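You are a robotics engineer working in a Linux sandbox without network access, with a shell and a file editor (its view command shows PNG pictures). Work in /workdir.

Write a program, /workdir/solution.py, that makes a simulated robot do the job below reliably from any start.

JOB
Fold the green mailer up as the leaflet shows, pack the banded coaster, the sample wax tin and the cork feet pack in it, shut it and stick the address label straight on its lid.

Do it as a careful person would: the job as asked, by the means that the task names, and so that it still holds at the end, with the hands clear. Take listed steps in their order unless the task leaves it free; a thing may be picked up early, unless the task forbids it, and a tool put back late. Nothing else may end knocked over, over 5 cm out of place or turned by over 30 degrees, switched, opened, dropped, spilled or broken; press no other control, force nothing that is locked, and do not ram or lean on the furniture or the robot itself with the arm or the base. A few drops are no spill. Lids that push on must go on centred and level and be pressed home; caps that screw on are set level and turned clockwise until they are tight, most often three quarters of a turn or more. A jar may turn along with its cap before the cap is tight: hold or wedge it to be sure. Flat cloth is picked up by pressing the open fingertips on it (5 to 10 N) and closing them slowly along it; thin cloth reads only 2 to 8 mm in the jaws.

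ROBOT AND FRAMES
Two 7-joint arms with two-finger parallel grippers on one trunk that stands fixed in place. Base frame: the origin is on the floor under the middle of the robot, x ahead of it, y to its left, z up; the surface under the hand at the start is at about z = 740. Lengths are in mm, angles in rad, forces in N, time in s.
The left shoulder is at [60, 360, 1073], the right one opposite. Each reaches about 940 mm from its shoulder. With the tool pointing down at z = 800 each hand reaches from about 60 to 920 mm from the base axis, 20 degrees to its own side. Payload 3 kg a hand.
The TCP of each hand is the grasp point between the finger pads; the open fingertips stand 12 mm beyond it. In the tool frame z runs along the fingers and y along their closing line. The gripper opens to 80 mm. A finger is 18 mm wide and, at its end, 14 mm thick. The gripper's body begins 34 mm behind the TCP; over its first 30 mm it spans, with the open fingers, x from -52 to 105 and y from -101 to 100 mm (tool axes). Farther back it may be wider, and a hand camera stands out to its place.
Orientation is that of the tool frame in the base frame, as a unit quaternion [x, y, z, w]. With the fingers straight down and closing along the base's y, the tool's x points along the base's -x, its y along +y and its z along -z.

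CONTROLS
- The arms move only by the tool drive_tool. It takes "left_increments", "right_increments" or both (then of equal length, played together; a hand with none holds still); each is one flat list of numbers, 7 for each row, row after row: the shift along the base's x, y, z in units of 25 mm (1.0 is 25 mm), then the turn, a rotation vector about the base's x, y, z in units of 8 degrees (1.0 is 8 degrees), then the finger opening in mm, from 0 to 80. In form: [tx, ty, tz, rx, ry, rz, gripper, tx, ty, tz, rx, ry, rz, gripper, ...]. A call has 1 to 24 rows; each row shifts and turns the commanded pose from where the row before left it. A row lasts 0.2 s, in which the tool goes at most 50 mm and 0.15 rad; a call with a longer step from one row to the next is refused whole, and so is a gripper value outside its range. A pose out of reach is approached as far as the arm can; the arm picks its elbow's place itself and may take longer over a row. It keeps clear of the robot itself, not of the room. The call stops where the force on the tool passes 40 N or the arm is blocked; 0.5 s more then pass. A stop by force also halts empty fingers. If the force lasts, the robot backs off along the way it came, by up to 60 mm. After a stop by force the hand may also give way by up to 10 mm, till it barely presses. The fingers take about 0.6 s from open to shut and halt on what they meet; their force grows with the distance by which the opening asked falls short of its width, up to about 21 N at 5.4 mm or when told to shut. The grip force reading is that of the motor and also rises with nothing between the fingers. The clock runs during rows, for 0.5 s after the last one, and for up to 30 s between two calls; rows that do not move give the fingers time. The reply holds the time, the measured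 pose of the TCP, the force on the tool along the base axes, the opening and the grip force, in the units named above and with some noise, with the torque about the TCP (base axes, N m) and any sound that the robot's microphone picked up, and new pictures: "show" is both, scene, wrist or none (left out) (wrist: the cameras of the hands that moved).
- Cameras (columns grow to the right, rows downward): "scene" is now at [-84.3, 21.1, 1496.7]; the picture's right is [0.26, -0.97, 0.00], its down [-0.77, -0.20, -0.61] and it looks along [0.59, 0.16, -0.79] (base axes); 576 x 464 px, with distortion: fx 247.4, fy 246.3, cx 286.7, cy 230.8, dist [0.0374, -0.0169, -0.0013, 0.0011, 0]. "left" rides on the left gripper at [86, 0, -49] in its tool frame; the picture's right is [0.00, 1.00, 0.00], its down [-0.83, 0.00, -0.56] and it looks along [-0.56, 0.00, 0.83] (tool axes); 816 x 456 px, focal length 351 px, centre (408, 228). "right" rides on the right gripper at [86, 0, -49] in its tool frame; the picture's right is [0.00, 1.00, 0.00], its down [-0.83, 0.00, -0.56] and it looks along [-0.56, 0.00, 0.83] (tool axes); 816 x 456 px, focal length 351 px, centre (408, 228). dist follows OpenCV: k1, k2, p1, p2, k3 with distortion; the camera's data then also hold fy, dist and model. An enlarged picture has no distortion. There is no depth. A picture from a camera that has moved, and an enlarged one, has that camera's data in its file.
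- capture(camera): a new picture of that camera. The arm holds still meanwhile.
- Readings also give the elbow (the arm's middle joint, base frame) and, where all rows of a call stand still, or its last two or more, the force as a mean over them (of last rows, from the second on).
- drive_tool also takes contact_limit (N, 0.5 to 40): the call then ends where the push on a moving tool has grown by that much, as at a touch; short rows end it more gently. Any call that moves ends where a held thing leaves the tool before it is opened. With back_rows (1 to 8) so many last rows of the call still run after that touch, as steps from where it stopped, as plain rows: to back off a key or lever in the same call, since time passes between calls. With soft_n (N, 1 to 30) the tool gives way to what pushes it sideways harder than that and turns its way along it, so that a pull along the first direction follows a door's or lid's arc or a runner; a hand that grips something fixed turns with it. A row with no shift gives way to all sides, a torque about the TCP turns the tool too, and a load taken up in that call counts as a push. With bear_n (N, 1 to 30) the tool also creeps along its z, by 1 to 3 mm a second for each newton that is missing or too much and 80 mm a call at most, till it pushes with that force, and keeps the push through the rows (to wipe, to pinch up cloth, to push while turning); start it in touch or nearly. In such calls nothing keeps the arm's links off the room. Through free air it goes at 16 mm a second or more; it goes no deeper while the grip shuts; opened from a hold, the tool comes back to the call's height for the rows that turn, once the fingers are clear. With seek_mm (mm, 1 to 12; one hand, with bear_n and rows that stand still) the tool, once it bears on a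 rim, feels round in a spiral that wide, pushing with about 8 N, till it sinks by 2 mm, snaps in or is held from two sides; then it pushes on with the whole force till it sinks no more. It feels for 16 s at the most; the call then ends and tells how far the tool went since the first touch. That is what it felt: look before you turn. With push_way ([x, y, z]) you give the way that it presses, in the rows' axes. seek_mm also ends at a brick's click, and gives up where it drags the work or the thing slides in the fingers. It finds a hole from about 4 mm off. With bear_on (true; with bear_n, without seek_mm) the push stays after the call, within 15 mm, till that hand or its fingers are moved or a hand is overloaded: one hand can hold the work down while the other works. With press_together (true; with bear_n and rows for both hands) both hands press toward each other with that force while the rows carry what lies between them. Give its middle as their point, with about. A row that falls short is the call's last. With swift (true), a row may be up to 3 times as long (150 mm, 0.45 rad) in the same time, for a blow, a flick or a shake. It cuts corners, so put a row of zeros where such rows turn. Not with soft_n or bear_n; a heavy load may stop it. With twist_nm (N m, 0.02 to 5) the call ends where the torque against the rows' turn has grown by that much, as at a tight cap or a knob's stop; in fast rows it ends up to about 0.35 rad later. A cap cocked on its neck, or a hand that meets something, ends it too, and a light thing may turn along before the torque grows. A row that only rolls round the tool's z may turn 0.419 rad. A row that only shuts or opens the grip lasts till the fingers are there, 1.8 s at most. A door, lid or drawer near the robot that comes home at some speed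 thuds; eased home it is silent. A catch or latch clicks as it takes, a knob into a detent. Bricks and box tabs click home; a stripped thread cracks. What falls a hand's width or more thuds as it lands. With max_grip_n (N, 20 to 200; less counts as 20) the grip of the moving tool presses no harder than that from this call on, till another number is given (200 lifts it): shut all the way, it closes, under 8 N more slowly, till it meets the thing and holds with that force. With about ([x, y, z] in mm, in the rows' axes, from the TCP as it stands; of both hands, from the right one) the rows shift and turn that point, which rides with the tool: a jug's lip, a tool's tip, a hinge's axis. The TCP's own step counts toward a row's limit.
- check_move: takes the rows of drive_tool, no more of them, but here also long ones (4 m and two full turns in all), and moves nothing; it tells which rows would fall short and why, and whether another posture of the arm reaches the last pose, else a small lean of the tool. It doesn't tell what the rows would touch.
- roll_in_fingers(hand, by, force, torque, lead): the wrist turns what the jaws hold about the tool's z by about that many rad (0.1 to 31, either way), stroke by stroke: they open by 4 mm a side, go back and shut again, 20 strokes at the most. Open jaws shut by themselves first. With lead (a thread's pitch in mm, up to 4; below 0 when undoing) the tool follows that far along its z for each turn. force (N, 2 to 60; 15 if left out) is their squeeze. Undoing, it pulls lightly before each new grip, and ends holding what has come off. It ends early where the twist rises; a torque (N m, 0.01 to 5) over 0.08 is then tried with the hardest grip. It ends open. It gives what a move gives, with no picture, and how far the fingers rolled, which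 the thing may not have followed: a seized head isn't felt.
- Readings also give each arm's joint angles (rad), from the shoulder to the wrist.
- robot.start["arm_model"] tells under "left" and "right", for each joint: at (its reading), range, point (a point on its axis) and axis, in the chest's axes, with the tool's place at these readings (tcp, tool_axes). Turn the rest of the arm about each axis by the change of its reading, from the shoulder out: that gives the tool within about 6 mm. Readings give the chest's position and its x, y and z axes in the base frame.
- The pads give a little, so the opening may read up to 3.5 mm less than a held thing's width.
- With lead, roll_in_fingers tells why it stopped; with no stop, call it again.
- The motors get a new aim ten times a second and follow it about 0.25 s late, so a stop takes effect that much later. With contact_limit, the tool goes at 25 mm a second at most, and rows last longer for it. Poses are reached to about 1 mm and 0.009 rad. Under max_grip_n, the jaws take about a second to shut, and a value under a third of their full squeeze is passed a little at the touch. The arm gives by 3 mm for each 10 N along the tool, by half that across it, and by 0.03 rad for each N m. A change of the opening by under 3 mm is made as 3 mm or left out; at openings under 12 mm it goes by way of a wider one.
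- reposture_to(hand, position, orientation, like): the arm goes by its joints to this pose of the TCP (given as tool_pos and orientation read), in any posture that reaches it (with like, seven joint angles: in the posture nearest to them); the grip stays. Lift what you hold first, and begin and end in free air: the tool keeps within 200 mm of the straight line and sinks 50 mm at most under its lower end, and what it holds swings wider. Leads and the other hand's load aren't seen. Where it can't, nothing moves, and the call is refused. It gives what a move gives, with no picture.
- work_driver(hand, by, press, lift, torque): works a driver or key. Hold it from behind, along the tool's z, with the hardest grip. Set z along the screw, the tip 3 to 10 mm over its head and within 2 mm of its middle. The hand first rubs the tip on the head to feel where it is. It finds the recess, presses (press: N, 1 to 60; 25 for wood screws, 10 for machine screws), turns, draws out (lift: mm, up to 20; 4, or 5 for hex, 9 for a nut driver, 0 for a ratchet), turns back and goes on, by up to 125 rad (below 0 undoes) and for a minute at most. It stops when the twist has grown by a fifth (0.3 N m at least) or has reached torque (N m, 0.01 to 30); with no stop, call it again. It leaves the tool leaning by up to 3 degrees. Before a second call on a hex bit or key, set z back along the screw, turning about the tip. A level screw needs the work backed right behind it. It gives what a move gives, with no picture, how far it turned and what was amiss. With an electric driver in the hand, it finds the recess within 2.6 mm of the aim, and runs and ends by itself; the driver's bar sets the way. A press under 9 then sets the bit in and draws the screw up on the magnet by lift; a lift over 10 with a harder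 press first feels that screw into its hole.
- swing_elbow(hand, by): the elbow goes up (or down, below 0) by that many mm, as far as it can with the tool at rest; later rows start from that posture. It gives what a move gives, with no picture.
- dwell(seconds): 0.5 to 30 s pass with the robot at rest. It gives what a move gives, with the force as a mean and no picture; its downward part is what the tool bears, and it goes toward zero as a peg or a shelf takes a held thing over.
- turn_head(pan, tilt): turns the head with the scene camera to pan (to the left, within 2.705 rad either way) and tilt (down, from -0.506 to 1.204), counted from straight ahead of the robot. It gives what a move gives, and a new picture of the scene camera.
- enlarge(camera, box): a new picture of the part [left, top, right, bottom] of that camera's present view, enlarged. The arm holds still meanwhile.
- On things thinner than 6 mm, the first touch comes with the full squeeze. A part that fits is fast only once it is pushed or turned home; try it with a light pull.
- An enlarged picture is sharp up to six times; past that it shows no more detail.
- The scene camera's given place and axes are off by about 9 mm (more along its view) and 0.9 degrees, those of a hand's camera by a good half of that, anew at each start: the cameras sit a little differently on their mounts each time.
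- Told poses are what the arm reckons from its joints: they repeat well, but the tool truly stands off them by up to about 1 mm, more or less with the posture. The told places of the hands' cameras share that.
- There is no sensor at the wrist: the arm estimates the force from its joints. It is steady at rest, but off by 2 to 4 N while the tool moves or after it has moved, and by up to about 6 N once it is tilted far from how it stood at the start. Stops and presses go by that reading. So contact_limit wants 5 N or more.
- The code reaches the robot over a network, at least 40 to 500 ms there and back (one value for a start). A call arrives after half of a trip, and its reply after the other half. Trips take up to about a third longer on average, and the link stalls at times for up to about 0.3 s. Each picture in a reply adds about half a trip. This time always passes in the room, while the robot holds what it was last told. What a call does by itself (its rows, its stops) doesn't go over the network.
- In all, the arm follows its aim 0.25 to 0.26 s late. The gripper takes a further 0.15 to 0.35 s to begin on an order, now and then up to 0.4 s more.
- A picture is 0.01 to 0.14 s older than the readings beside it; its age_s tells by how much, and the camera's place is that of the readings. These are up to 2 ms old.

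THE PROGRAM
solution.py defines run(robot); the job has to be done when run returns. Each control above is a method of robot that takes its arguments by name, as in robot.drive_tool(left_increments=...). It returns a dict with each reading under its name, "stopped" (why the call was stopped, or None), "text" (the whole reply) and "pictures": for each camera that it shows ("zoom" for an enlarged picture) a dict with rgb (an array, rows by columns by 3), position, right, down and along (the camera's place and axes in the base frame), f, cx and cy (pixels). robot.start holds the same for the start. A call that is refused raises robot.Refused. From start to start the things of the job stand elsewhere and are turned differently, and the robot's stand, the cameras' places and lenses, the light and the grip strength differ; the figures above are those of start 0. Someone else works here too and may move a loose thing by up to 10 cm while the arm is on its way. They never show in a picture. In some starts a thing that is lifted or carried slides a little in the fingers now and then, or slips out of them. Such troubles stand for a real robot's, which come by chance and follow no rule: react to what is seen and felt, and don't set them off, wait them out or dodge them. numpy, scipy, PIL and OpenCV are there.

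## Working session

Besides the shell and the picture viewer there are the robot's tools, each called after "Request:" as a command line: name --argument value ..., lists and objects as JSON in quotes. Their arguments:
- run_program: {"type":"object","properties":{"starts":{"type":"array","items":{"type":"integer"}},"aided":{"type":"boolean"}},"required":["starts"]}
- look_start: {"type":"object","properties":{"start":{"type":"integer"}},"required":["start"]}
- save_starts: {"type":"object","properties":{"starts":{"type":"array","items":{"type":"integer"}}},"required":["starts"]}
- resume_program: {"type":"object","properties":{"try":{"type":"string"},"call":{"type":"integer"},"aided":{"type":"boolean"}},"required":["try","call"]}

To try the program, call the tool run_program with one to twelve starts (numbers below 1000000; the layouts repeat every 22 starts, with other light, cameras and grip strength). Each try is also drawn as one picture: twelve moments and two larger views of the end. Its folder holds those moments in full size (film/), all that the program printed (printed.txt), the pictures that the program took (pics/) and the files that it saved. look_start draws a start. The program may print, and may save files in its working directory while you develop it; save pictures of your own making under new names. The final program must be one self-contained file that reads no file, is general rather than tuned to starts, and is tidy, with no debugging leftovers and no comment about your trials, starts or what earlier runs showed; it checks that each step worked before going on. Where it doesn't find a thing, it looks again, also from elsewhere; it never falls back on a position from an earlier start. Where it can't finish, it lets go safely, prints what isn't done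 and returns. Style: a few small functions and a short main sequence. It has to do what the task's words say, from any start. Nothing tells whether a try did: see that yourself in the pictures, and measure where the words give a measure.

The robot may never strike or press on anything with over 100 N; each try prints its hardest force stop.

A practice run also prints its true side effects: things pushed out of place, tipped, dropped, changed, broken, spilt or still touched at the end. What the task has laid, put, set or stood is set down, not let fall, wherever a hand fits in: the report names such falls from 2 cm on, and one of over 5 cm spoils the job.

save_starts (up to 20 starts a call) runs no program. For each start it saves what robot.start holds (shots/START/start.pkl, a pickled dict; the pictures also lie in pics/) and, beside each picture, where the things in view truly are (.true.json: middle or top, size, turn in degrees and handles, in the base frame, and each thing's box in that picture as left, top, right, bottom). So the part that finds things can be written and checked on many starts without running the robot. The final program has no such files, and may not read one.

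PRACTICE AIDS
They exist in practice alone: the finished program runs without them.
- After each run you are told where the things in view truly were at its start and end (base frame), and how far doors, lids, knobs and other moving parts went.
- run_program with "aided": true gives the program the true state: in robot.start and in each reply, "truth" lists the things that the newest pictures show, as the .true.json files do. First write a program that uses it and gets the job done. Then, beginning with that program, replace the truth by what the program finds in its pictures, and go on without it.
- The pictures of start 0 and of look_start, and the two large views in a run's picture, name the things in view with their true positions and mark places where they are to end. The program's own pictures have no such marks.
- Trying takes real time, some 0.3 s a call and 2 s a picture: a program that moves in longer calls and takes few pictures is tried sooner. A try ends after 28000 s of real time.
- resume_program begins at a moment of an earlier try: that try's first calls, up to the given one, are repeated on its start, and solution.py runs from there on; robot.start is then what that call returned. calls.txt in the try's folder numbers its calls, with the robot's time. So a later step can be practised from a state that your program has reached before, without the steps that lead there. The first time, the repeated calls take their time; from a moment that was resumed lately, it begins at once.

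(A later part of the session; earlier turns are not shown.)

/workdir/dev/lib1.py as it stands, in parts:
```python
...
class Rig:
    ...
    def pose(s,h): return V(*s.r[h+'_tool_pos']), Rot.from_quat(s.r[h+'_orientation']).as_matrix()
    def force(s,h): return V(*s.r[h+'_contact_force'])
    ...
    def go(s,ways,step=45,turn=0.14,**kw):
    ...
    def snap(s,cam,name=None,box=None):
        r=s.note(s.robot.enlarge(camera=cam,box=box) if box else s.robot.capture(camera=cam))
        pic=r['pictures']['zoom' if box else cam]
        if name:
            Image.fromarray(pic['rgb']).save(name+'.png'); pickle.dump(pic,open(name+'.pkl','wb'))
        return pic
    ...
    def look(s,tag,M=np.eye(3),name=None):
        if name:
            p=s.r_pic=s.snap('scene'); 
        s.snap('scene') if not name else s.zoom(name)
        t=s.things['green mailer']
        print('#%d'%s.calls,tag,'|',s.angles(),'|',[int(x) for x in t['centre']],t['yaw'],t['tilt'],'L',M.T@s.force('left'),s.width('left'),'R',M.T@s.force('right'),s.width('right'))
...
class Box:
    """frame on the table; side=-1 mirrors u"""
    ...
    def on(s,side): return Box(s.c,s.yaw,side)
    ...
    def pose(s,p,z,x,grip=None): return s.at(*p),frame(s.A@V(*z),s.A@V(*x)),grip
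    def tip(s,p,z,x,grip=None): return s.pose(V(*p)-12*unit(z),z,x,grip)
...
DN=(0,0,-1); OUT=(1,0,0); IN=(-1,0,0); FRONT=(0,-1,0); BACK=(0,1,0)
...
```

```bash
cd /workdir; ls; ls dev; cat dev/lib1.py; cat dev/i6.py; cat dev/mk.sh dev/last.sh
```

```text
dev
pics
runs
shots
solution.py
start0
arm.py
cal.py
e1.py
e2.py
e3.py
e4.py
e5.py
e6.py
f1.py
f2.py
f3.py
f4.py
f5.py
g1.py
g2.py
g3.py
geo.py
h1.py
h2.py
i1.py
i2.py
i3.py
i4.py
i5.py
i6.py
last.sh
lay.py
lib0.py
lib1.py
mk.sh
plan.py
rect.py
sheet.py
import numpy as np, cv2, pickle, sys
from scipy.spatial.transform import Rotation as Rot
from PIL import Image
np.set_printoptions(precision=1, suppress=True, linewidth=200)
def V(*a): return np.array(a, float)
def unit(v): v=np.asarray(v,float); return v/np.linalg.norm(v)
def frame(z, x):
    z=unit(z); x=np.asarray(x,float); x=unit(x-z*(x@z)); return np.column_stack([x,np.cross(z,x),z])
def rot(axis, deg): return Rot.from_rotvec(unit(axis)*np.radians(deg)).as_matrix()
def sin(a): return np.sin(np.radians(a))
def cos(a): return np.cos(np.radians(a))
def lerp(a,b,t): return np.asarray(a,float)*(1-t)+np.asarray(b,float)*t
HANDS=('left','right'); HAND={1:'right',-1:'left'}
UP=V(0,0,1)
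class Abort(Exception): pass
def run(robot):
    g=Rig(robot)
    try: main(g)
    except Abort: g.look('ABORT',name='abort')
class Rig:
    strict=True
    def __init__(s, robot):
        sys.stdout=open('log.txt','w',buffering=1)
        s.robot=robot; s.r=robot.start if 'time' in robot.start else robot.dwell(seconds=0.5); s.grip={h:float(np.clip(s.r[h+'_grip_width'],0,80)) for h in HANDS}
        for h in HANDS:
            if s.grip[h]<5: s.grip[h]=0.
        s.n=0; s.things={}; s.cmd={h:s.pose(h) for h in HANDS}; s.calls=0
        s.note(s.r); s.calls=0
        if s.r['time']>0: s.snap('scene'); s.calls=1+('time' not in robot.start)
    def note(s,r):
        s.calls+=1
        if 'time' in r: s.r=r
        s.n+=1
        for x in r.get('truth') or []: s.things[x['name'].replace('green mailer ','')]=dict(x,t=s.n)
        return r
    def pose(s,h): return V(*s.r[h+'_tool_pos']), Rot.from_quat(s.r[h+'_orientation']).as_matrix()
    def force(s,h): return V(*s.r[h+'_contact_force'])
    def width(s,h): return s.r[h+'_grip_width']
    def rows(s,h,way,step,turn):
        p,R=s.cmd[h]; g=s.grip[h]; out=[]
        for w in way:
            q=p if w[0] is None else np.asarray(w[0],float); Q=R if len(w)<2 or w[1] is None else w[1]
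            g=g if len(w)<3 or w[2] is None else w[2]
            rv=Rot.from_matrix(Q@R.T).as_rotvec()
            n=max(1,int(np.ceil(max(np.linalg.norm(q-p)/step,np.linalg.norm(rv)/turn))))
            out+=[[*((q-p)/n/25),*(np.degrees(rv)/n/8),g]]*n
            p,R=q,Q
        s.grip[h]=g; s.cmd[h]=(p,R)
        return out
    def go(s,ways,step=45,turn=0.14,**kw):
        rows={HAND.get(h,h):s.rows(HAND.get(h,h),w,step,turn) for h,w in ways.items() if w}
        n=max(map(len,rows.values()))
        for h in rows: rows[h]+=[[0]*6+[s.grip[h]]]*(n-len(rows[h]))
        for i in range(0,n,24):
            a={h+'_increments':[float(x) for r in rows[h][i:i+24] for x in r] for h in rows}
            r=s.note(s.robot.drive_tool(**a,**kw))
            extra=[l for l in r['text'].split('\n') if not l.startswith(('time','left_','right_','chest','head','left joints','right joints','stops so','truth'))]
            if extra: print('NOTE',s.calls,[e[:150] for e in extra])
            if any('out of reach' in e for e in extra):
                print('JOINTS',s.r['left_joint angles'],s.r['right_joint angles'])
                if s.strict: raise Abort
            if r['stopped']:
                for h in rows: s.cmd[h]=s.pose(h)
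                break
        for h in rows:
            e=s.pose(h)[0]-s.cmd[h][0]; a=np.degrees(Rot.from_matrix(s.pose(h)[1]@s.cmd[h][1].T).magnitude())
            if np.linalg.norm(e)>10 or a>4: print('SHORT',h,e,round(a),np.round(s.r[h+'_joint angles'],2))
            if np.linalg.norm(e)>16 or a>8: s.cmd[h]=s.pose(h)
        return r
    def snap(s,cam,name=None,box=None):
        r=s.note(s.robot.enlarge(camera=cam,box=box) if box else s.robot.capture(camera=cam))
        pic=r['pictures']['zoom' if box else cam]
        if name:
            Image.fromarray(pic['rgb']).save(name+'.png'); pickle.dump(pic,open(name+'.pkl','wb'))
        return pic
    def angles(s):
        return ' '.join(''.join(w[0] for w in k.split()).upper()+'=%.0f'%v['now'] for k,v in sorted(s.things.items()) if 'now' in v and v['t']==s.n and abs(v['now'])>0.7)
    def look(s,tag,M=np.eye(3),name=None):
        if name:
            p=s.r_pic=s.snap('scene'); 
        s.snap('scene') if not name else s.zoom(name)
        t=s.things['green mailer']
        print('#%d'%s.calls,tag,'|',s.angles(),'|',[int(x) for x in t['centre']],t['yaw'],t['tilt'],'L',M.T@s.force('left'),s.width('left'),'R',M.T@s.force('right'),s.width('right'))
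    def zoom(s,name,half=75):
        p=s.r_pic; d=V(*s.things['green mailer']['centre'])+V(0,0,70)-p['position']; z=d@p['along']
        x,y=p['cx']+p['f']*(d@p['right'])/z,p['cy']+p['f']*(d@p['down'])/z
        r=s.note(s.robot.enlarge(camera='scene',box=[int(x-half*1.24),int(y-half),int(x+half*1.24),int(y+half)]))
        s.shots=getattr(s,'shots',0)+1
        im=r['pictures']['zoom']['rgb'].copy(); cv2.putText(im,name,(5,22),0,0.7,(255,255,0),2)
        Image.fromarray(im).save('z%02d.png'%s.shots)
class Box:
    """frame on the table; side=-1 mirrors u"""
    def __init__(s,c,yaw,side=1): s.c=V(c[0],c[1],740); s.yaw=yaw; s.M=rot(UP,yaw); s.side=side; s.A=s.M@np.diag([side,1,1])
    def on(s,side): return Box(s.c,s.yaw,side)
    def at(s,*p): return s.c+s.A@V(*p)
    def pose(s,p,z,x,grip=None): return s.at(*p),frame(s.A@V(*z),s.A@V(*x)),grip
    def tip(s,p,z,x,grip=None): return s.pose(V(*p)-12*unit(z),z,x,grip)
def true_box(g):
    t=g.things['green mailer']; n=t['t']
    A=[(0,0)]; B=[t['centre'][:2]]
    for k,a in {'left outer wall':(-103.2,0),'right outer wall':(103.2,0),'front wall':(0,-63.8),'back wall':(0,63.8)}.items():
        x=g.things.get(k)
        if x and x['t']==n: A.append(a); B.append(x['pivot'][:2])
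    A=np.array(A,float); B=np.array(B,float); a=A-A.mean(0); b=B-B.mean(0); yaw=t['yaw']
    if len(A)>2: yaw=np.clip(np.degrees(np.arctan2((a[:,0]*b[:,1]-a[:,1]*b[:,0]).sum(),(a*b).sum())),yaw-0.5,yaw+0.5)
    if t['tilt']>2: return Box(V(*t['centre'])-rot(UP,yaw)[:,1]*63.8*(1-cos(t['tilt'])),yaw)
    return Box(B.mean(0)-rot(UP,yaw)[:2,:2]@A.mean(0),yaw)
DN=(0,0,-1); OUT=(1,0,0); IN=(-1,0,0); FRONT=(0,-1,0); BACK=(0,1,0)
STILL=[(None,)]
def along(i): return V(0,cos(i),-sin(i))       # tool direction at inclination i, pointing away from the robot
def ori(a,b,psi):
    z=-unit(V(np.tan(np.radians(a)),np.tan(np.radians(b)),1)); return z,V(cos(psi),-sin(psi),0)   # psi 0: camera outward, 90: toward the robot
def earpose(b,wall,th,h,r,a,bk,psi,sg=1,off=15,up=0):
    w=V(0,sg*cos(wall),sin(wall)); f=V(0,-sg*sin(wall),cos(wall)); e=V(1,0,0)*cos(th)+f*sin(th); n=V(1,0,0)*sin(th)-f*cos(th)
    z,x=ori(a,bk,psi)
    return b.tip(V(99.8,sg*63.8,1.45)+h*w+r*e+off*n-up*z,z,x,0)
BH=V(0,63.8,1.45)
def wall_grip(b,u,incl,tilt=0,grip=0,dv=0,dz=0):
    hinge=BH-127.6*along(tilt)+V(u,dv,dz)
    return b.pose(hinge-57*along(incl),along(incl),OUT,grip)
class Rolled:
    """the box tipped about its far side crease, so that this side rises"""
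    def __init__(s,b,rho): s.b=b; s.Q=rot((0,-1,0),rho); s.p=V(-172,0,0)
    def pose(s,p,z,x,grip=None): return s.b.pose(s.p+s.Q@(V(*p)-s.p),s.Q@V(*z),s.Q@V(*x),grip)
    def pt(s,p): return s.p+s.Q@(V(*p)-s.p)
def inner(b,C,a,w,v=0):
    """tip centre of the inner finger at C=(u,z); lean a outward"""
    z=V(-sin(a),0,-cos(a)); y=V(cos(a),0,-sin(a))
    return b.tip(V(C[0],v,C[1])+(w/2+7)*y,z,FRONT,w)
def main(g):
    b=Box((412,84),-99); S=1; H=-1; M=b.M; U=45; h=b.on(H)
    def st(tag,name=None): g.look(tag,M,name)
    g.go({H:[h.tip((100,-8,30),DN,FRONT,12)]},step=5); st('w12')
    for z in (27,25,23,21,19):
        g.go({H:[h.tip((100,-8,z),DN,FRONT,12)]},step=2); st(z)
        if g.force('left')[2]>15: break
    g.go({H:[(None,None,0)]}); st('shut','shut')
    g.go({H:[(None,None,50)]}); st('open')
    g.go({H:[h.tip((100,-8,90),DN,FRONT)]}); st('up')
    g.snap('left','w')
#!/bin/bash
# usage: mk.sh files...
cat "$@" > /workdir/solution.py
#!/bin/bash
for d in $(ls -d /workdir/runs/* | tail -${1:-1}); do echo $d; cat $d/log.txt; done
```

Request:
resume_program --try "046_start1" --call 251 --aided true

```text
start 1: the program ran to its end; ended at 357 s after 19 calls; force stops 0; side effects: pk box flap is still touched; picture: runs/047_start1/film.png
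truly, at the start (base frame, mm): green mailer middle [410.0, 85.0, 741.0], turned -99.0 degrees; banded coaster middle [322.0, 318.0, 791.0], turned -90.0 degrees; green mailer inside top [414.0, 84.0, 743.0], turned -99.0 degrees; sample wax tin middle [341.0, 425.0, 748.0], turned -175.0 degrees; cork feet pack middle [503.0, 432.0, 748.0], turned 126.0 degrees; address label middle [426.0, -325.0, 815.0], turned -77.0 degrees; green mailer left inner wall middle [443.0, 292.0, 741.0], turned to 0.0 degrees (shut 90.0, open 0.0); green mailer left wall top middle [437.0, 257.0, 741.0], turned to 0.0 degrees (shut 90.0, open 0.0); coaster stand middle [322.0, 318.0, 748.0], turned -80.0 degrees; green mailer tuck flap middle [693.0, 40.0, 741.0], turned to -0.0 degrees (shut 90.0, open 0.0); green mailer right lid wing middle [584.0, -61.0, 741.0], turned to 0.0 degrees (shut 90.0, open 0.0); green mailer left outer wall middle [432.0, 220.0, 741.0], turned to 0.0 degrees (shut 90.0, open 0.0); green mailer lid middle [601.0, 55.0, 741.0], turned to -0.0 degrees (shut 90.0, open 0.0); green mailer left front ear middle [335.0, 227.0, 741.0], turned to -0.0 degrees (shut 90.0, open 0.0); green mailer left back ear middle [525.0, 197.0, 741.0], turned to 0.0 degrees (shut 90.0, open 0.0); mailer leaflet middle [650.0, -335.0, 873.0], turned -94.0 degrees
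truly, at the end (base frame, mm): green mailer middle [410.0, 89.0, 742.0], turned -100.0 degrees; banded coaster middle [322.0, 318.0, 791.0], turned -90.0 degrees; green mailer inside top [414.0, 89.0, 743.0], turned -100.0 degrees; sample wax tin middle [341.0, 425.0, 748.0], turned -175.0 degrees; cork feet pack middle [503.0, 432.0, 748.0], turned 126.0 degrees; address label middle [426.0, -325.0, 815.0], turned -77.0 degrees; green mailer left inner wall middle [430.0, 204.0, 815.0], turned to 70.1 degrees (shut 90.0, open 0.0); green mailer left wall top middle [435.0, 233.0, 797.0], turned to 32.6 degrees (shut 90.0, open 0.0); green mailer tuck flap middle [478.0, 77.0, 963.0], turned to 0.7 degrees (shut 90.0, open 0.0); green mailer left front ear middle [382.0, 197.0, 781.0], turned to 86.9 degrees (shut 90.0, open 0.0); green mailer left back ear middle [464.0, 184.0, 775.0], turned to 85.0 degrees (shut 90.0, open 0.0); green mailer left outer wall middle [431.0, 212.0, 768.0], turned to 51.1 degrees (shut 90.0, open 0.0); green mailer left lid wing middle [498.0, 193.0, 872.0], turned to -1.4 degrees (shut 90.0, open 0.0); green mailer right lid wing middle [456.0, -38.0, 872.0], turned to 0.4 degrees (shut 90.0, open 0.0); green mailer lid middle [477.0, 78.0, 871.0], turned to 1.6 degrees (shut 90.0, open 0.0); green mailer front wall middle [337.0, 102.0, 773.0], turned to 72.9 degrees (shut 90.0, open 0.0)
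truly, parts that move: green mailer left inner wall turns from 90 (shut) to 0 (open) degrees: 0 at the start, 0 to 121.1 on the way, 70.1 at the end; green mailer left wall top turns from 90 (shut) to 0 (open) degrees: 0 at the start, 0 to 63.2 on the way, 32.6 at the end; green mailer tuck flap turns from 90 (shut) to 0 (open) degrees: -0 at the start, -0 to 0.7 on the way, 0.7 at the end; green mailer right lid wing turns from 90 (shut) to 0 (open) degrees: 0 at the start, 0 to 0.5 on the way, 0.4 at the end; green mailer left outer wall turns from 90 (shut) to 0 (open) degrees: 0 at the start, 0 to 90.4 on the way, 51.1 at the end; green mailer lid turns from 90 (shut) to 0 (open) degrees: -0 at the start, -0.2 to 2 on the way, 1.6 at the end; green mailer left front ear turns from 90 (shut) to 0 (open) degrees: -0 at the start, -0 to 97.2 on the way, 86.9 at the end; green mailer left back ear turns from 90 (shut) to 0 (open) degrees: 0 at the start, 0 to 97.2 on the way, 85 at the end
```

```bash
cd /workdir; dev/last.sh; ls runs/047_start1 runs/047_start1/pics; cat dev/sheet.py; cat dev/i4.py dev/i5.py
```

```text
/workdir/runs/047_start1
#3 w12 | BW=88 FW=81 LBE=90 LFE=90 LIW=119 LLW=-1 LOW=90 LWT=53 | [411, 86, 741] -99.0 0 L [-2.3  0.1  6. ] 14.9 R [1.4 0.7 2.5] 8.2
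NOTE 4 ['stopped in row 2 (left hand): the held thing left the tool; the commanded pose is now the measured one']
#5 27 | BW=88 FW=82 LBE=90 LFE=90 LIW=121 LLW=-1 LOW=90 LWT=54 | [411, 86, 742] -99.0 0 L [ 0.  -1.3  0.3] 12.4 R [1.4 0.7 2.5] 8.2
#7 25 | BW=88 FW=82 LBE=90 LFE=90 LIW=121 LLW=-1 LOW=90 LWT=54 | [411, 86, 741] -99.0 0 L [-0.6 -3.5  6.3] 12.4 R [1.4 0.7 2.6] 8.2
#9 23 | BW=88 FW=82 LBE=90 LFE=90 LIW=120 LLW=-1 LOW=90 LWT=55 | [411, 86, 741] -99.0 0 L [-1.8 -3.2 12. ] 12.5 R [1.3 0.8 2.4] 8.2
#11 21 | BW=88 FW=83 LBE=90 LFE=90 LIW=118 LLW=-1 LOW=90 LWT=57 | [412, 86, 741] -99.0 0 L [-2.6 -4.5 18.5] 12.6 R [1.4 0.7 2.5] 8.2
#14 shut | BW=88 FW=83 LBE=90 LFE=90 LIW=118 LLW=-1 LOW=90 LWT=61 | [412, 84, 741] -99.0 0 L [-2.6 -4.7 18.6] 8.9 R [1.5 0.7 2.4] 8.2
#16 open | BW=88 FW=81 LBE=90 LFE=89 LIW=103 LLW=-1 LOW=89 LWT=51 | [411, 84, 741] -99.0 0 L [-1.4 -0.7  2.3] 50.5 R [0.9 0.2 1.3] 8.2
#18 up | FW=73 LBE=85 LFE=87 LIW=70 LLW=-1 LOW=51 LWT=33 L=2 | [410, 89, 741] -100.0 0 L [-0.2 -0.3 -0.5] 50.4 R [1.  0.1 1. ] 8.2
runs/047_start1:
calls.txt
film
film.png
log.txt
pics
printed.txt
solution.py
w.pkl
w.png
z01.png

runs/047_start1/pics:
298_scene.json
298_scene.png
300_scene.json
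300_scene.png
302_scene.json
302_scene.png
304_scene.json
304_scene.png
306_scene.json
306_scene.png
308_scene.json
308_scene.png
310_scene.json
310_scene.png
311_zoom.json
311_zoom.png
313_scene.json
313_scene.png
315_scene.json
315_scene.png
316_left.json
316_left.png
import sys,glob,numpy as np
from PIL import Image
d=sorted(glob.glob('/workdir/runs/*'))[-int(sys.argv[1]) if len(sys.argv)>1 else -1]
pat=sys.argv[2] if len(sys.argv)>2 else 'z*.png'
fs=sorted(glob.glob(d+'/'+pat)); n=len(fs); c=min(n,3 if n!=4 else 2) if n<=9 else 4
ims=[Image.open(f) for f in fs]; w=480 if c<4 else 400; h=int(w*max(i.height/i.width for i in ims))
S=Image.new('RGB',(c*w,h*((n+c-1)//c)))
for k,i in enumerate(ims): S.paste(i.resize((w,int(w*i.height/i.width)),Image.LANCZOS),(k%c*w,k//c*h))
S.save('/workdir/pics/sheet.png')
def main(g):
    b=Box((412,82),-99); S=1; H=-1; M=b.M; U=45; h=b.on(H)
    def st(tag,name=None): g.look(tag,M,name)
    hold=lambda rho: Rolled(h,rho).pose((-U,-63.8,58.5),DN,IN,0)
    g.go({H:[inner(h,(275,190),15,0)]})
    g.go({S:[hold(r) for r in (8,16,24)]},step=8); st('rolled','rolled')
    print(M.T@(V(*g.things['left inner wall']['handles'][0])-b.c),Rolled(h,24).pt((235,0,1.5)))
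    def tip(rho,ow,d=120,a=15,w=0): return inner(h,Rolled(h,rho).pt((103.2+d*cos(ow)+9*sin(ow),0,1.5+d*sin(ow)-9*cos(ow)))[::2],a,w,-5)
    g.go({H:[inner(h,(235,140),15,0,-5)]},step=15); st('by')
    for rho,ow in ((24,5),(22,20),(16,35),(8,50),(0,65),(0,80),(0,90)):
        g.go({H:[tip(rho,ow)],S:[hold(rho)]},step=12); st((rho,ow),'s%d'%ow if ow in (20,90) else None)
    for phi,a,w in ((25,20,40),(50,20,70),(75,20,70),(95,15,66),(115,8,58),(130,0,52)):
        C=(100-48*sin(phi)+5*cos(phi),72+48*cos(phi)+5*sin(phi))
        g.go({H:[inner(h,C,a,w,-5)]},step=10); st(phi,'p%d'%phi if phi in (75,130) else None)
    for w in (36,24,16):
        g.go({H:[h.tip((107-w/2,-5,30),DN,FRONT,w)]},step=5); st('w%d'%w)
    g.go({H:[h.tip((100,-5,30),DN,FRONT,0)]},step=5); st('shut','shut'); print(g.r['text'])
def main(g):
    b=Box((413,81),-99); S=1; H=-1; M=b.M; U=45; h=b.on(H)
    def st(tag,name=None): g.look(tag,M,name)
    g.go({S:[(None,None,40)]}); st('open')
    g.go({S:[b.pose((60,-64,170),DN,OUT,80),b.pose((65,-40,300),DN,OUT),b.pose((65,150,300),DN,OUT)]}); st('over')
    g.go({S:[b.pose((65,150,218),DN,OUT)]},step=20); st('straddle')
    g.go({S:[b.pose((65,110,230),DN,OUT,50),b.pose((65,68,236),DN,OUT,20)]},step=10); st('pulled')
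    g.go({S:[b.pose((65,62,236),DN,OUT,8)]},step=10); st('pulled','up')
    for phi,a,w in ((95,15,66),(115,8,58),(130,0,52)):
        C=(100-48*sin(phi)+5*cos(phi),72+48*cos(phi)+5*sin(phi))
        g.go({H:[inner(h,C,a,w,-8)]},step=10); st(phi,'p%d'%phi if phi in (130,) else None)
    for w in (36,24,16):
        g.go({H:[h.tip((107-w/2,-8,30),DN,FRONT,w)]},step=5); st('w%d'%w)
    g.go({H:[h.tip((100,-8,30),DN,FRONT,0)]},step=5); st('shut','shut')
    g.go({H:[(None,None,50)]}); st('open')
```

```bash
cd /workdir; python3 -c "
import json
for f in ['shots/1/pics/000_scene.true.json']:
    import glob
print(glob.glob('shots/1/pics/*'))
t=json.load(open(glob.glob('shots/1/pics/*scene*.true.json')[0]))
for x in (t if isinstance(t,list) else t.get('things',t)): print(x)
"; cat runs/047_start1/calls.txt | tail -22 | cut -c1-200
```

```text
['shots/1/pics/000_scene.png', 'shots/1/pics/000_left.json', 'shots/1/pics/000_left.png', 'shots/1/pics/000_scene.json', 'shots/1/pics/000_scene.true.json', 'shots/1/pics/000_right.true.json', 'shots/1/pics/000_right.png', 'shots/1/pics/000_left.true.json', 'shots/1/pics/000_right.json']
{'name': 'green mailer', 'centre': [410.0, 85.0, 741.0], 'size': [206.0, 128.0, 3.0], 'yaw': -99.0, 'tilt': 0, 'foot_top_z': [740.0, 743.0], 'box': [235, 218, 304, 260]}
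{'name': 'banded coaster', 'centre': [322.0, 318.0, 791.0], 'size': [95.0, 95.0, 12.0], 'yaw': -90.0, 'tilt': 90, 'foot_top_z': [744.0, 839.0], 'box': [183, 227, 199, 269]}
{'name': 'green mailer inside', 'top': [414.0, 84.0, 743.0], 'size': [162.0, 101.0], 'yaw': -99.0}
{'name': 'sample wax tin', 'centre': [341.0, 425.0, 748.0], 'size': [44.0, 44.0, 16.0], 'yaw': -175.0, 'tilt': 0, 'foot_top_z': [740.0, 756.0], 'box': [156, 241, 173, 255]}
{'name': 'cork feet pack', 'centre': [503.0, 432.0, 748.0], 'size': [70.0, 36.0, 16.0], 'yaw': 126.0, 'tilt': 0, 'foot_top_z': [740.0, 756.0], 'box': [165, 202, 189, 218]}
{'name': 'address label', 'centre': [426.0, -325.0, 815.0], 'size': [76.0, 114.0, 0.0], 'yaw': -77.0, 'tilt': 0, 'foot_top_z': [814.0, 816.0], 'box': [381, 213, 419, 245]}
{'name': 'green mailer left inner wall', 'centre': [443.0, 292.0, 741.0], 'handles': [[447.0, 317.0, 741.0]], 'moves': 'turns', 'axis': [0.99, -0.16, 0.0], 'pivot': [438.0, 260.0, 741.0], 'now': 0.0, 'shut_open': [90.0, 0.0], 'box': [197, 212, 227, 243]}
{'name': 'green mailer left wall top', 'centre': [437.0, 257.0, 741.0], 'moves': 'turns', 'axis': [0.99, -0.16, 0.0], 'pivot': [437.0, 253.0, 741.0], 'now': 0.0, 'shut_open': [90.0, 0.0], 'box': [215, 214, 229, 243]}
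{'name': 'coaster stand', 'centre': [322.0, 318.0, 748.0], 'size': [60.0, 80.0, 16.0], 'yaw': -80.0, 'tilt': 0, 'foot_top_z': [740.0, 756.0], 'box': [184, 243, 206, 268]}
{'name': 'green mailer tuck flap', 'centre': [693.0, 40.0, 741.0], 'handles': [[714.0, 37.0, 741.0]], 'moves': 'turns', 'axis': [-0.16, -0.99, 0.0], 'pivot': [663.0, 45.0, 741.0], 'now': -0.0, 'shut_open': [90.0, 0.0], 'box': [265, 172, 310, 189]}
{'name': 'green mailer right lid wing', 'centre': [584.0, -61.0, 741.0], 'handles': [[593.0, -88.0, 741.0]], 'moves': 'turns', 'axis': [-0.99, 0.16, 0.0], 'pivot': [585.0, -36.0, 741.0], 'now': 0.0, 'shut_open': [90.0, 0.0], 'box': [305, 190, 324, 214]}
{'name': 'green mailer left outer wall', 'centre': [432.0, 220.0, 741.0], 'moves': 'turns', 'axis': [0.99, -0.16, 0.0], 'pivot': [426.0, 187.0, 741.0], 'now': 0.0, 'shut_open': [90.0, 0.0], 'box': [215, 214, 247, 248]}
{'name': 'green mailer lid', 'centre': [601.0, 55.0, 741.0], 'moves': 'turns', 'axis': [-0.16, -0.99, 0.0], 'pivot': [540.0, 64.0, 741.0], 'now': -0.0, 'shut_open': [90.0, 0.0], 'box': [256, 181, 310, 214]}
{'name': 'green mailer left front ear', 'centre': [335.0, 227.0, 741.0], 'handles': [[343.0, 249.0, 741.0]], 'moves': 'turns', 'axis': [0.99, -0.16, 0.0], 'pivot': [329.0, 199.0, 741.0], 'now': -0.0, 'shut_open': [90.0, 0.0], 'box': [214, 245, 236, 265]}
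{'name': 'green mailer left back ear', 'centre': [525.0, 197.0, 741.0], 'handles': [[525.0, 221.0, 741.0]], 'moves': 'turns', 'axis': [0.99, -0.16, 0.0], 'pivot': [523.0, 168.0, 741.0], 'now': 0.0, 'shut_open': [90.0, 0.0], 'box': [233, 204, 253, 218]}
{'name': 'mailer leaflet', 'centre': [650.0, -335.0, 873.0], 'size': [420.0, 193.0, 265.0], 'yaw': -94.0, 'tilt': 0, 'foot_top_z': [740.0, 1005.0], 'box': [329, 116, 470, 219]}
249 342.5 s drive_tool
250 342.6 s capture
251 343.9 s drive_tool
252 344.0 s capture
253 345.6 s drive_tool
254 345.7 s capture
255 347.6 s drive_tool
256 347.7 s capture
257 348.7 s drive_tool
258 348.8 s capture
259 349.6 s drive_tool
260 349.7 s capture
261 350.6 s drive_tool
262 350.7 s capture
263 352.2 s drive_tool
264 352.3 s capture
265 352.5 s enlarge
266 355.2 s drive_tool
267 355.3 s capture
268 356.4 s drive_tool
269 356.4 s capture
270 356.6 s capture
```

View /workdir/runs/047_start1/z01.png

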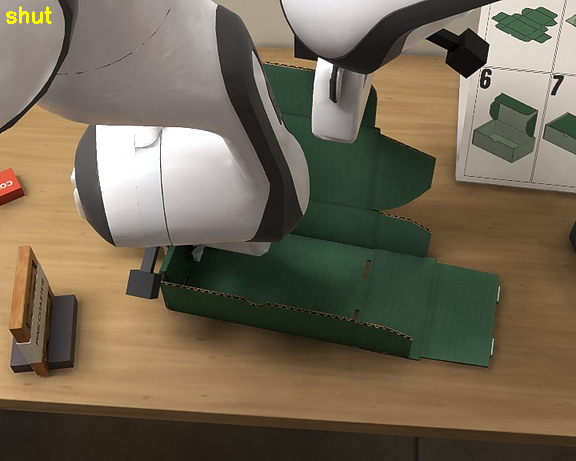

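View /workdir/pics/leaf.png

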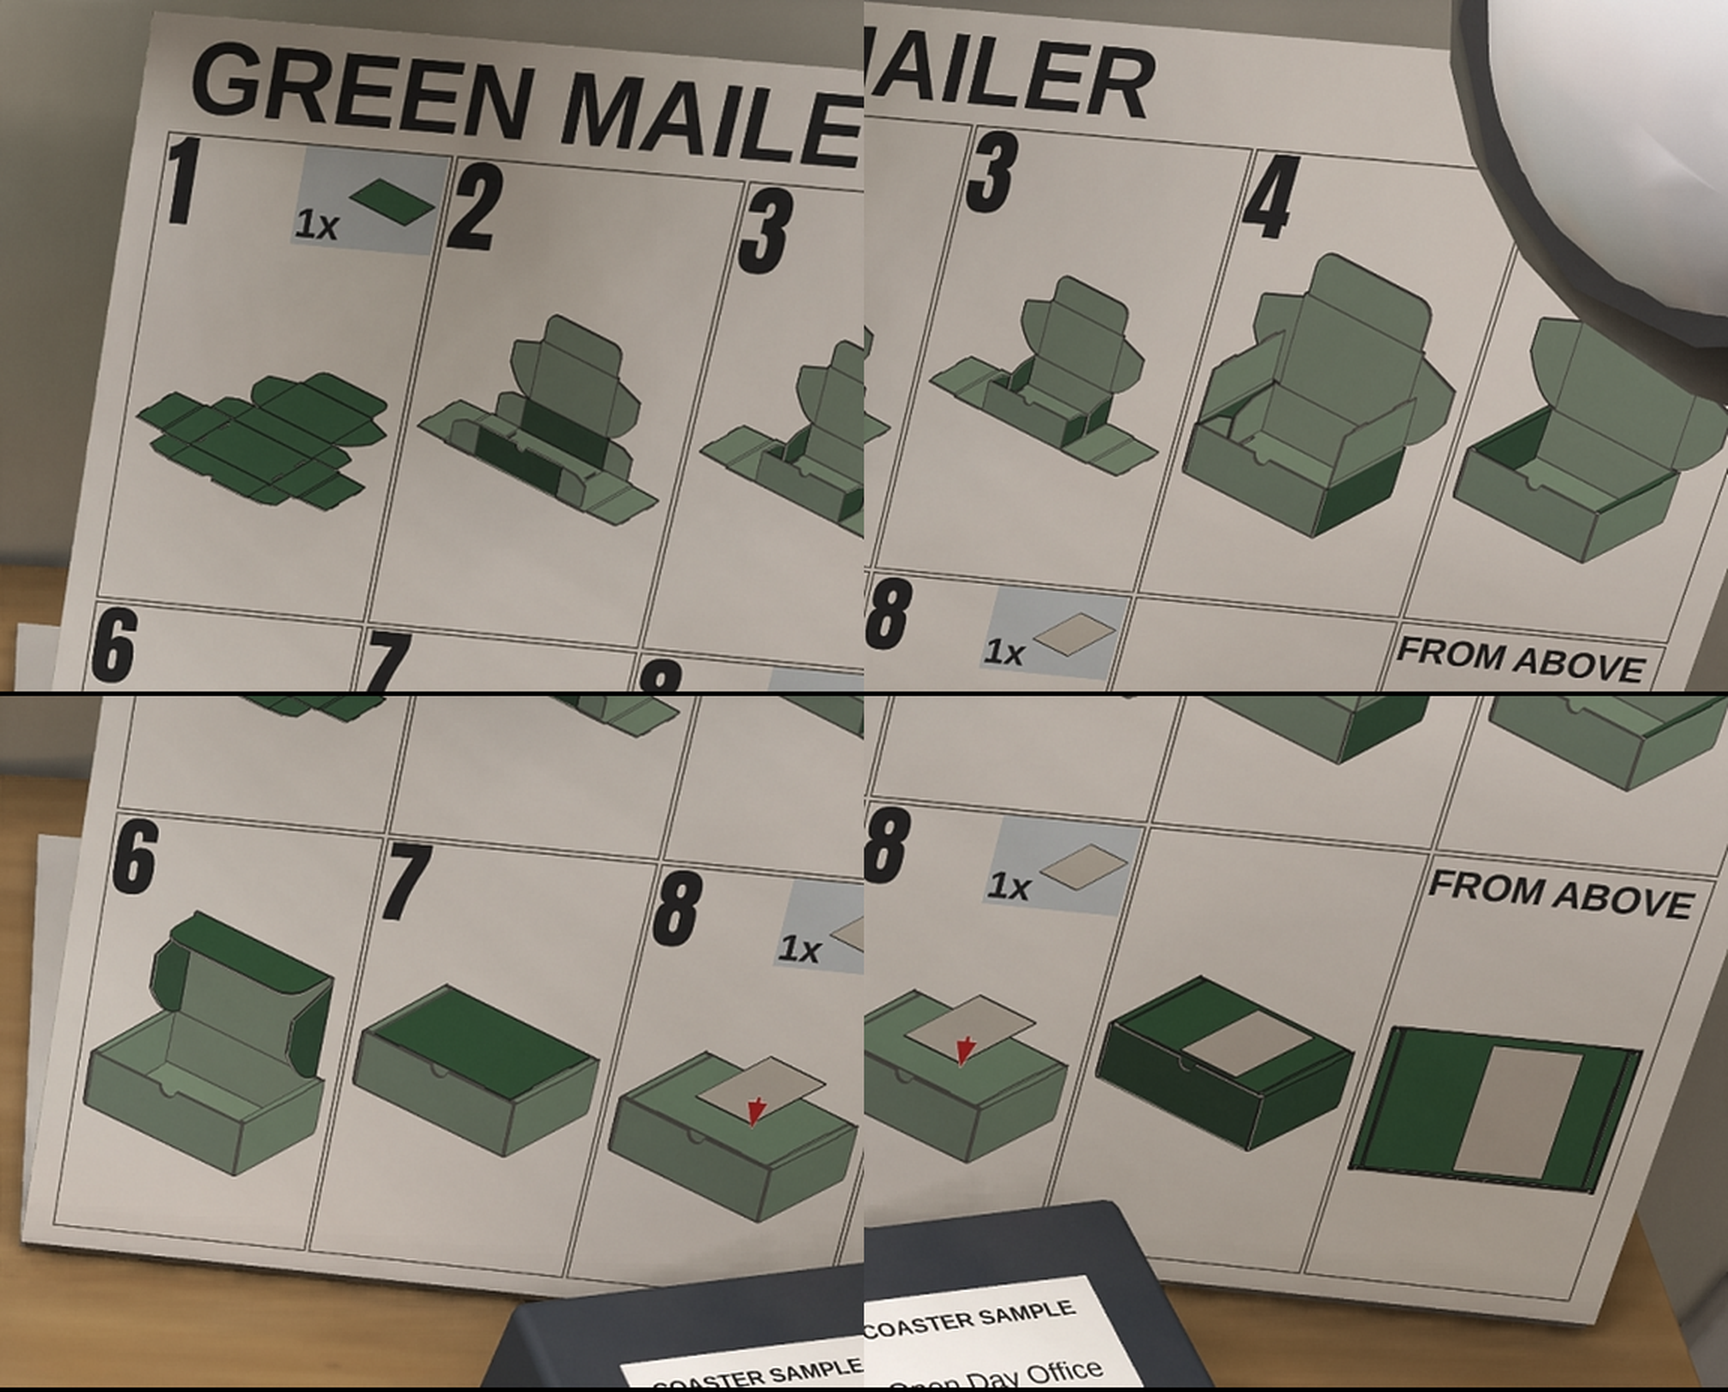

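```bash
cd /workdir; cat > dev/i7.py <<'E'
def main(g):
    b=Box((412,84),-99); S=1; H=-1; M=b.M; U=45; h=b.on(H)
    def st(tag,name=None):
        g.look(tag,M,name); print('     tcp',M.T@(g.pose('left')[0]-b.c))
    g.go({H:[h.tip((107-20,-8,30),DN,FRONT,40)]},step=5); st('w40')
    for z in (27,24,21,18):
        g.go({H:[h.tip((87,-8,z),DN,FRONT,40)]},step=2); st(z)
        if g.force('left')[2]>20: break
    for w in (30,22,16,12):
        g.go({H:[h.tip((107-w/2-1,-8,z),DN,FRONT,w)]},step=5); st('w%d'%w)
    g.go({H:[(None,None,0)]}); st('shut','shut')
    g.go({H:[(None,None,50)]}); st('open')
    g.go({H:[h.tip((100,-8,90),DN,FRONT)]}); st('up')
    g.snap('left','w')
E
dev/mk.sh dev/lib1.py dev/i7.py
```

```text
(no output)
```

Request:
resume_program --try "046_start1" --call 251 --aided true

```text
start 1: the program ran to its end; ended at 360 s after 25 calls; force stops 0; side effects: none; picture: runs/048_start1/film.png
truly, at the start (base frame, mm): green mailer middle [410.0, 85.0, 741.0], turned -99.0 degrees; banded coaster middle [322.0, 318.0, 791.0], turned -90.0 degrees; green mailer inside top [414.0, 84.0, 743.0], turned -99.0 degrees; sample wax tin middle [341.0, 425.0, 748.0], turned -175.0 degrees; cork feet pack middle [503.0, 432.0, 748.0], turned 126.0 degrees; address label middle [426.0, -325.0, 815.0], turned -77.0 degrees; green mailer left inner wall middle [443.0, 292.0, 741.0], turned to 0.0 degrees (shut 90.0, open 0.0); green mailer left wall top middle [437.0, 257.0, 741.0], turned to 0.0 degrees (shut 90.0, open 0.0); coaster stand middle [322.0, 318.0, 748.0], turned -80.0 degrees; green mailer tuck flap middle [693.0, 40.0, 741.0], turned to -0.0 degrees (shut 90.0, open 0.0); green mailer right lid wing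 middle [584.0, -61.0, 741.0], turned to 0.0 degrees (shut 90.0, open 0.0); green mailer left outer wall middle [432.0, 220.0, 741.0], turned to 0.0 degrees (shut 90.0, open 0.0); green mailer lid middle [601.0, 55.0, 741.0], turned to -0.0 degrees (shut 90.0, open 0.0); green mailer left front ear middle [335.0, 227.0, 741.0], turned to -0.0 degrees (shut 90.0, open 0.0); green mailer left back ear middle [525.0, 197.0, 741.0], turned to 0.0 degrees (shut 90.0, open 0.0); mailer leaflet middle [650.0, -335.0, 873.0], turned -94.0 degrees
truly, at the end (base frame, mm): green mailer middle [415.0, 82.0, 741.0], turned -99.0 degrees; banded coaster middle [322.0, 318.0, 791.0], turned -90.0 degrees; green mailer inside top [419.0, 81.0, 743.0], turned -99.0 degrees; sample wax tin middle [341.0, 425.0, 748.0], turned -175.0 degrees; cork feet pack middle [503.0, 432.0, 748.0], turned 126.0 degrees; address label middle [426.0, -325.0, 815.0], turned -77.0 degrees; green mailer left inner wall middle [433.0, 197.0, 816.0], turned to 70.5 degrees (shut 90.0, open 0.0); green mailer left wall top middle [437.0, 225.0, 798.0], turned to 31.3 degrees (shut 90.0, open 0.0); green mailer left front ear middle [385.0, 189.0, 781.0], turned to 86.3 degrees (shut 90.0, open 0.0); green mailer left outer wall middle [434.0, 205.0, 768.0], turned to 51.6 degrees (shut 90.0, open 0.0); green mailer left back ear middle [474.0, 177.0, 779.0], turned to 83.4 degrees (shut 90.0, open 0.0); green mailer tuck flap middle [525.0, 65.0, 958.0], turned to 0.7 degrees (shut 90.0, open 0.0); green mailer left lid wing middle [525.0, 183.0, 869.0], turned to -1.4 degrees (shut 90.0, open 0.0); green mailer right lid wing middle [489.0, -48.0, 869.0], turned to 0.4 degrees (shut 90.0, open 0.0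); green mailer lid middle [506.0, 68.0, 868.0], turned to 0.8 degrees (shut 90.0, open 0.0); green mailer front wall middle [343.0, 93.0, 773.0], turned to 72.9 degrees (shut 90.0, open 0.0)
truly, parts that move: green mailer left inner wall turns from 90 (shut) to 0 (open) degrees: 0 at the start, 0 to 120.6 on the way, 70.5 at the end; green mailer left wall top turns from 90 (shut) to 0 (open) degrees: 0 at the start, 0 to 59.2 on the way, 31.3 at the end; green mailer tuck flap turns from 90 (shut) to 0 (open) degrees: -0 at the start, -0 to 0.7 on the way, 0.7 at the end; green mailer right lid wing turns from 90 (shut) to 0 (open) degrees: 0 at the start, 0 to 0.5 on the way, 0.4 at the end; green mailer left outer wall turns from 90 (shut) to 0 (open) degrees: 0 at the start, 0 to 90.4 on the way, 51.6 at the end; green mailer lid turns from 90 (shut) to 0 (open) degrees: -0 at the start, -0 to 1.8 on the way, 0.8 at the end; green mailer left front ear turns from 90 (shut) to 0 (open) degrees: -0 at the start, -0 to 90 on the way, 86.3 at the end; green mailer left back ear turns from 90 (shut) to 0 (open) degrees: 0 at the start, 0 to 90 on the way, 83.4 at the end
```

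```bash
cd /workdir; dev/last.sh
```

```text
/workdir/runs/048_start1
#3 w40 | BW=88 FW=80 LBE=90 LFE=89 LIW=100 LOW=89 LWT=46 L=2 | [411, 84, 741] -99.0 0 L [-0.6  0.   0.4] 39.9 R [0.4 0.6 1.8] 8.2
     tcp [-86.   -8.2  40.2]
#5 27 | BW=88 FW=80 LBE=90 LFE=90 LIW=99 LOW=89 LWT=47 L=2 | [411, 84, 741] -99.0 0 L [-1.3 -2.   8.5] 40.0 R [0.5 0.6 1.7] 8.2
     tcp [-85.6  -8.   39.7]
#7 24 | BW=88 FW=80 LBE=90 LFE=89 LIW=97 LOW=89 LWT=50 L=2 | [411, 84, 741] -99.0 0 L [ 0.3 -3.5 15.7] 40.1 R [0.3 0.6 1.7] 8.2
     tcp [-85.9  -7.9  39.6]
#9 21 | BW=88 FW=80 LBE=90 LFE=89 LIW=94 LOW=89 LWT=53 L=2 | [411, 84, 741] -99.0 0 L [-1.1 -5.9 25.6] 40.3 R [0.4 0.6 1.8] 8.2
     tcp [-85.9  -7.9  39.3]
#11 w30 | BW=88 FW=80 LBE=90 LFE=89 LIW=102 LOW=89 LWT=54 L=2 | [411, 84, 751] -99.0 5 L [-6.3 -2.9 25.9] 33.5 R [0.  0.4 1.4] 8.2
     tcp [-92.2  -7.7  38.8]
#13 w22 | BW=83 FW=81 LBE=89 LFE=89 LIW=110 LOW=89 LWT=54 L=1 | [412, 83, 762] -99.0 12 L [-6.7 -3.5 22.6] 27.1 R [0.2 0.  1.4] 8.2
     tcp [-96.6  -7.5  38.1]
#15 w16 | BW=83 FW=82 LBE=90 LFE=90 LIW=115 LOW=90 LWT=56 L=1 | [412, 81, 765] -99.0 13 L [-5.8 -3.1 24.2] 20.1 R [0.  0.  1.6] 8.2
     tcp [-98.6  -7.3  37.9]
#17 w12 | BW=83 FW=82 LBE=90 LFE=90 LIW=120 LOW=90 LWT=59 L=1 | [413, 81, 771] -98.0 17 L [-7.  -0.2 19. ] 14.6 R [-0.2 -0.6  0.6] 8.2
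     tcp [-102.1   -7.5   37.2]
#20 shut | BW=83 FW=82 LBE=90 LFE=90 LIW=120 LOW=90 LWT=59 L=1 | [412, 79, 767] -99.0 15 L [-4.6 -0.3 19.7] 13.0 R [-0.2 -0.5  0.3] 8.2
     tcp [-100.6   -7.5   37.5]
#22 open | BW=83 FW=82 LBE=90 LFE=90 LIW=106 LOW=89 LWT=53 L=1 | [412, 80, 756] -99.0 8 L [-0.4 -0.3  2.2] 50.2 R [-0.3 -1.4  1.3] 8.2
     tcp [-100.8   -7.8   39.2]
#24 up | BW=77 FW=73 LBE=84 LFE=86 LIW=71 LOW=52 LWT=31 L=1 | [415, 82, 741] -99.0 0 L [-0.1 -0.7  0.8] 50.0 R [ 0.2 -0.6  1.4] 8.2
     tcp [-99.   -8.1 100.8]
```

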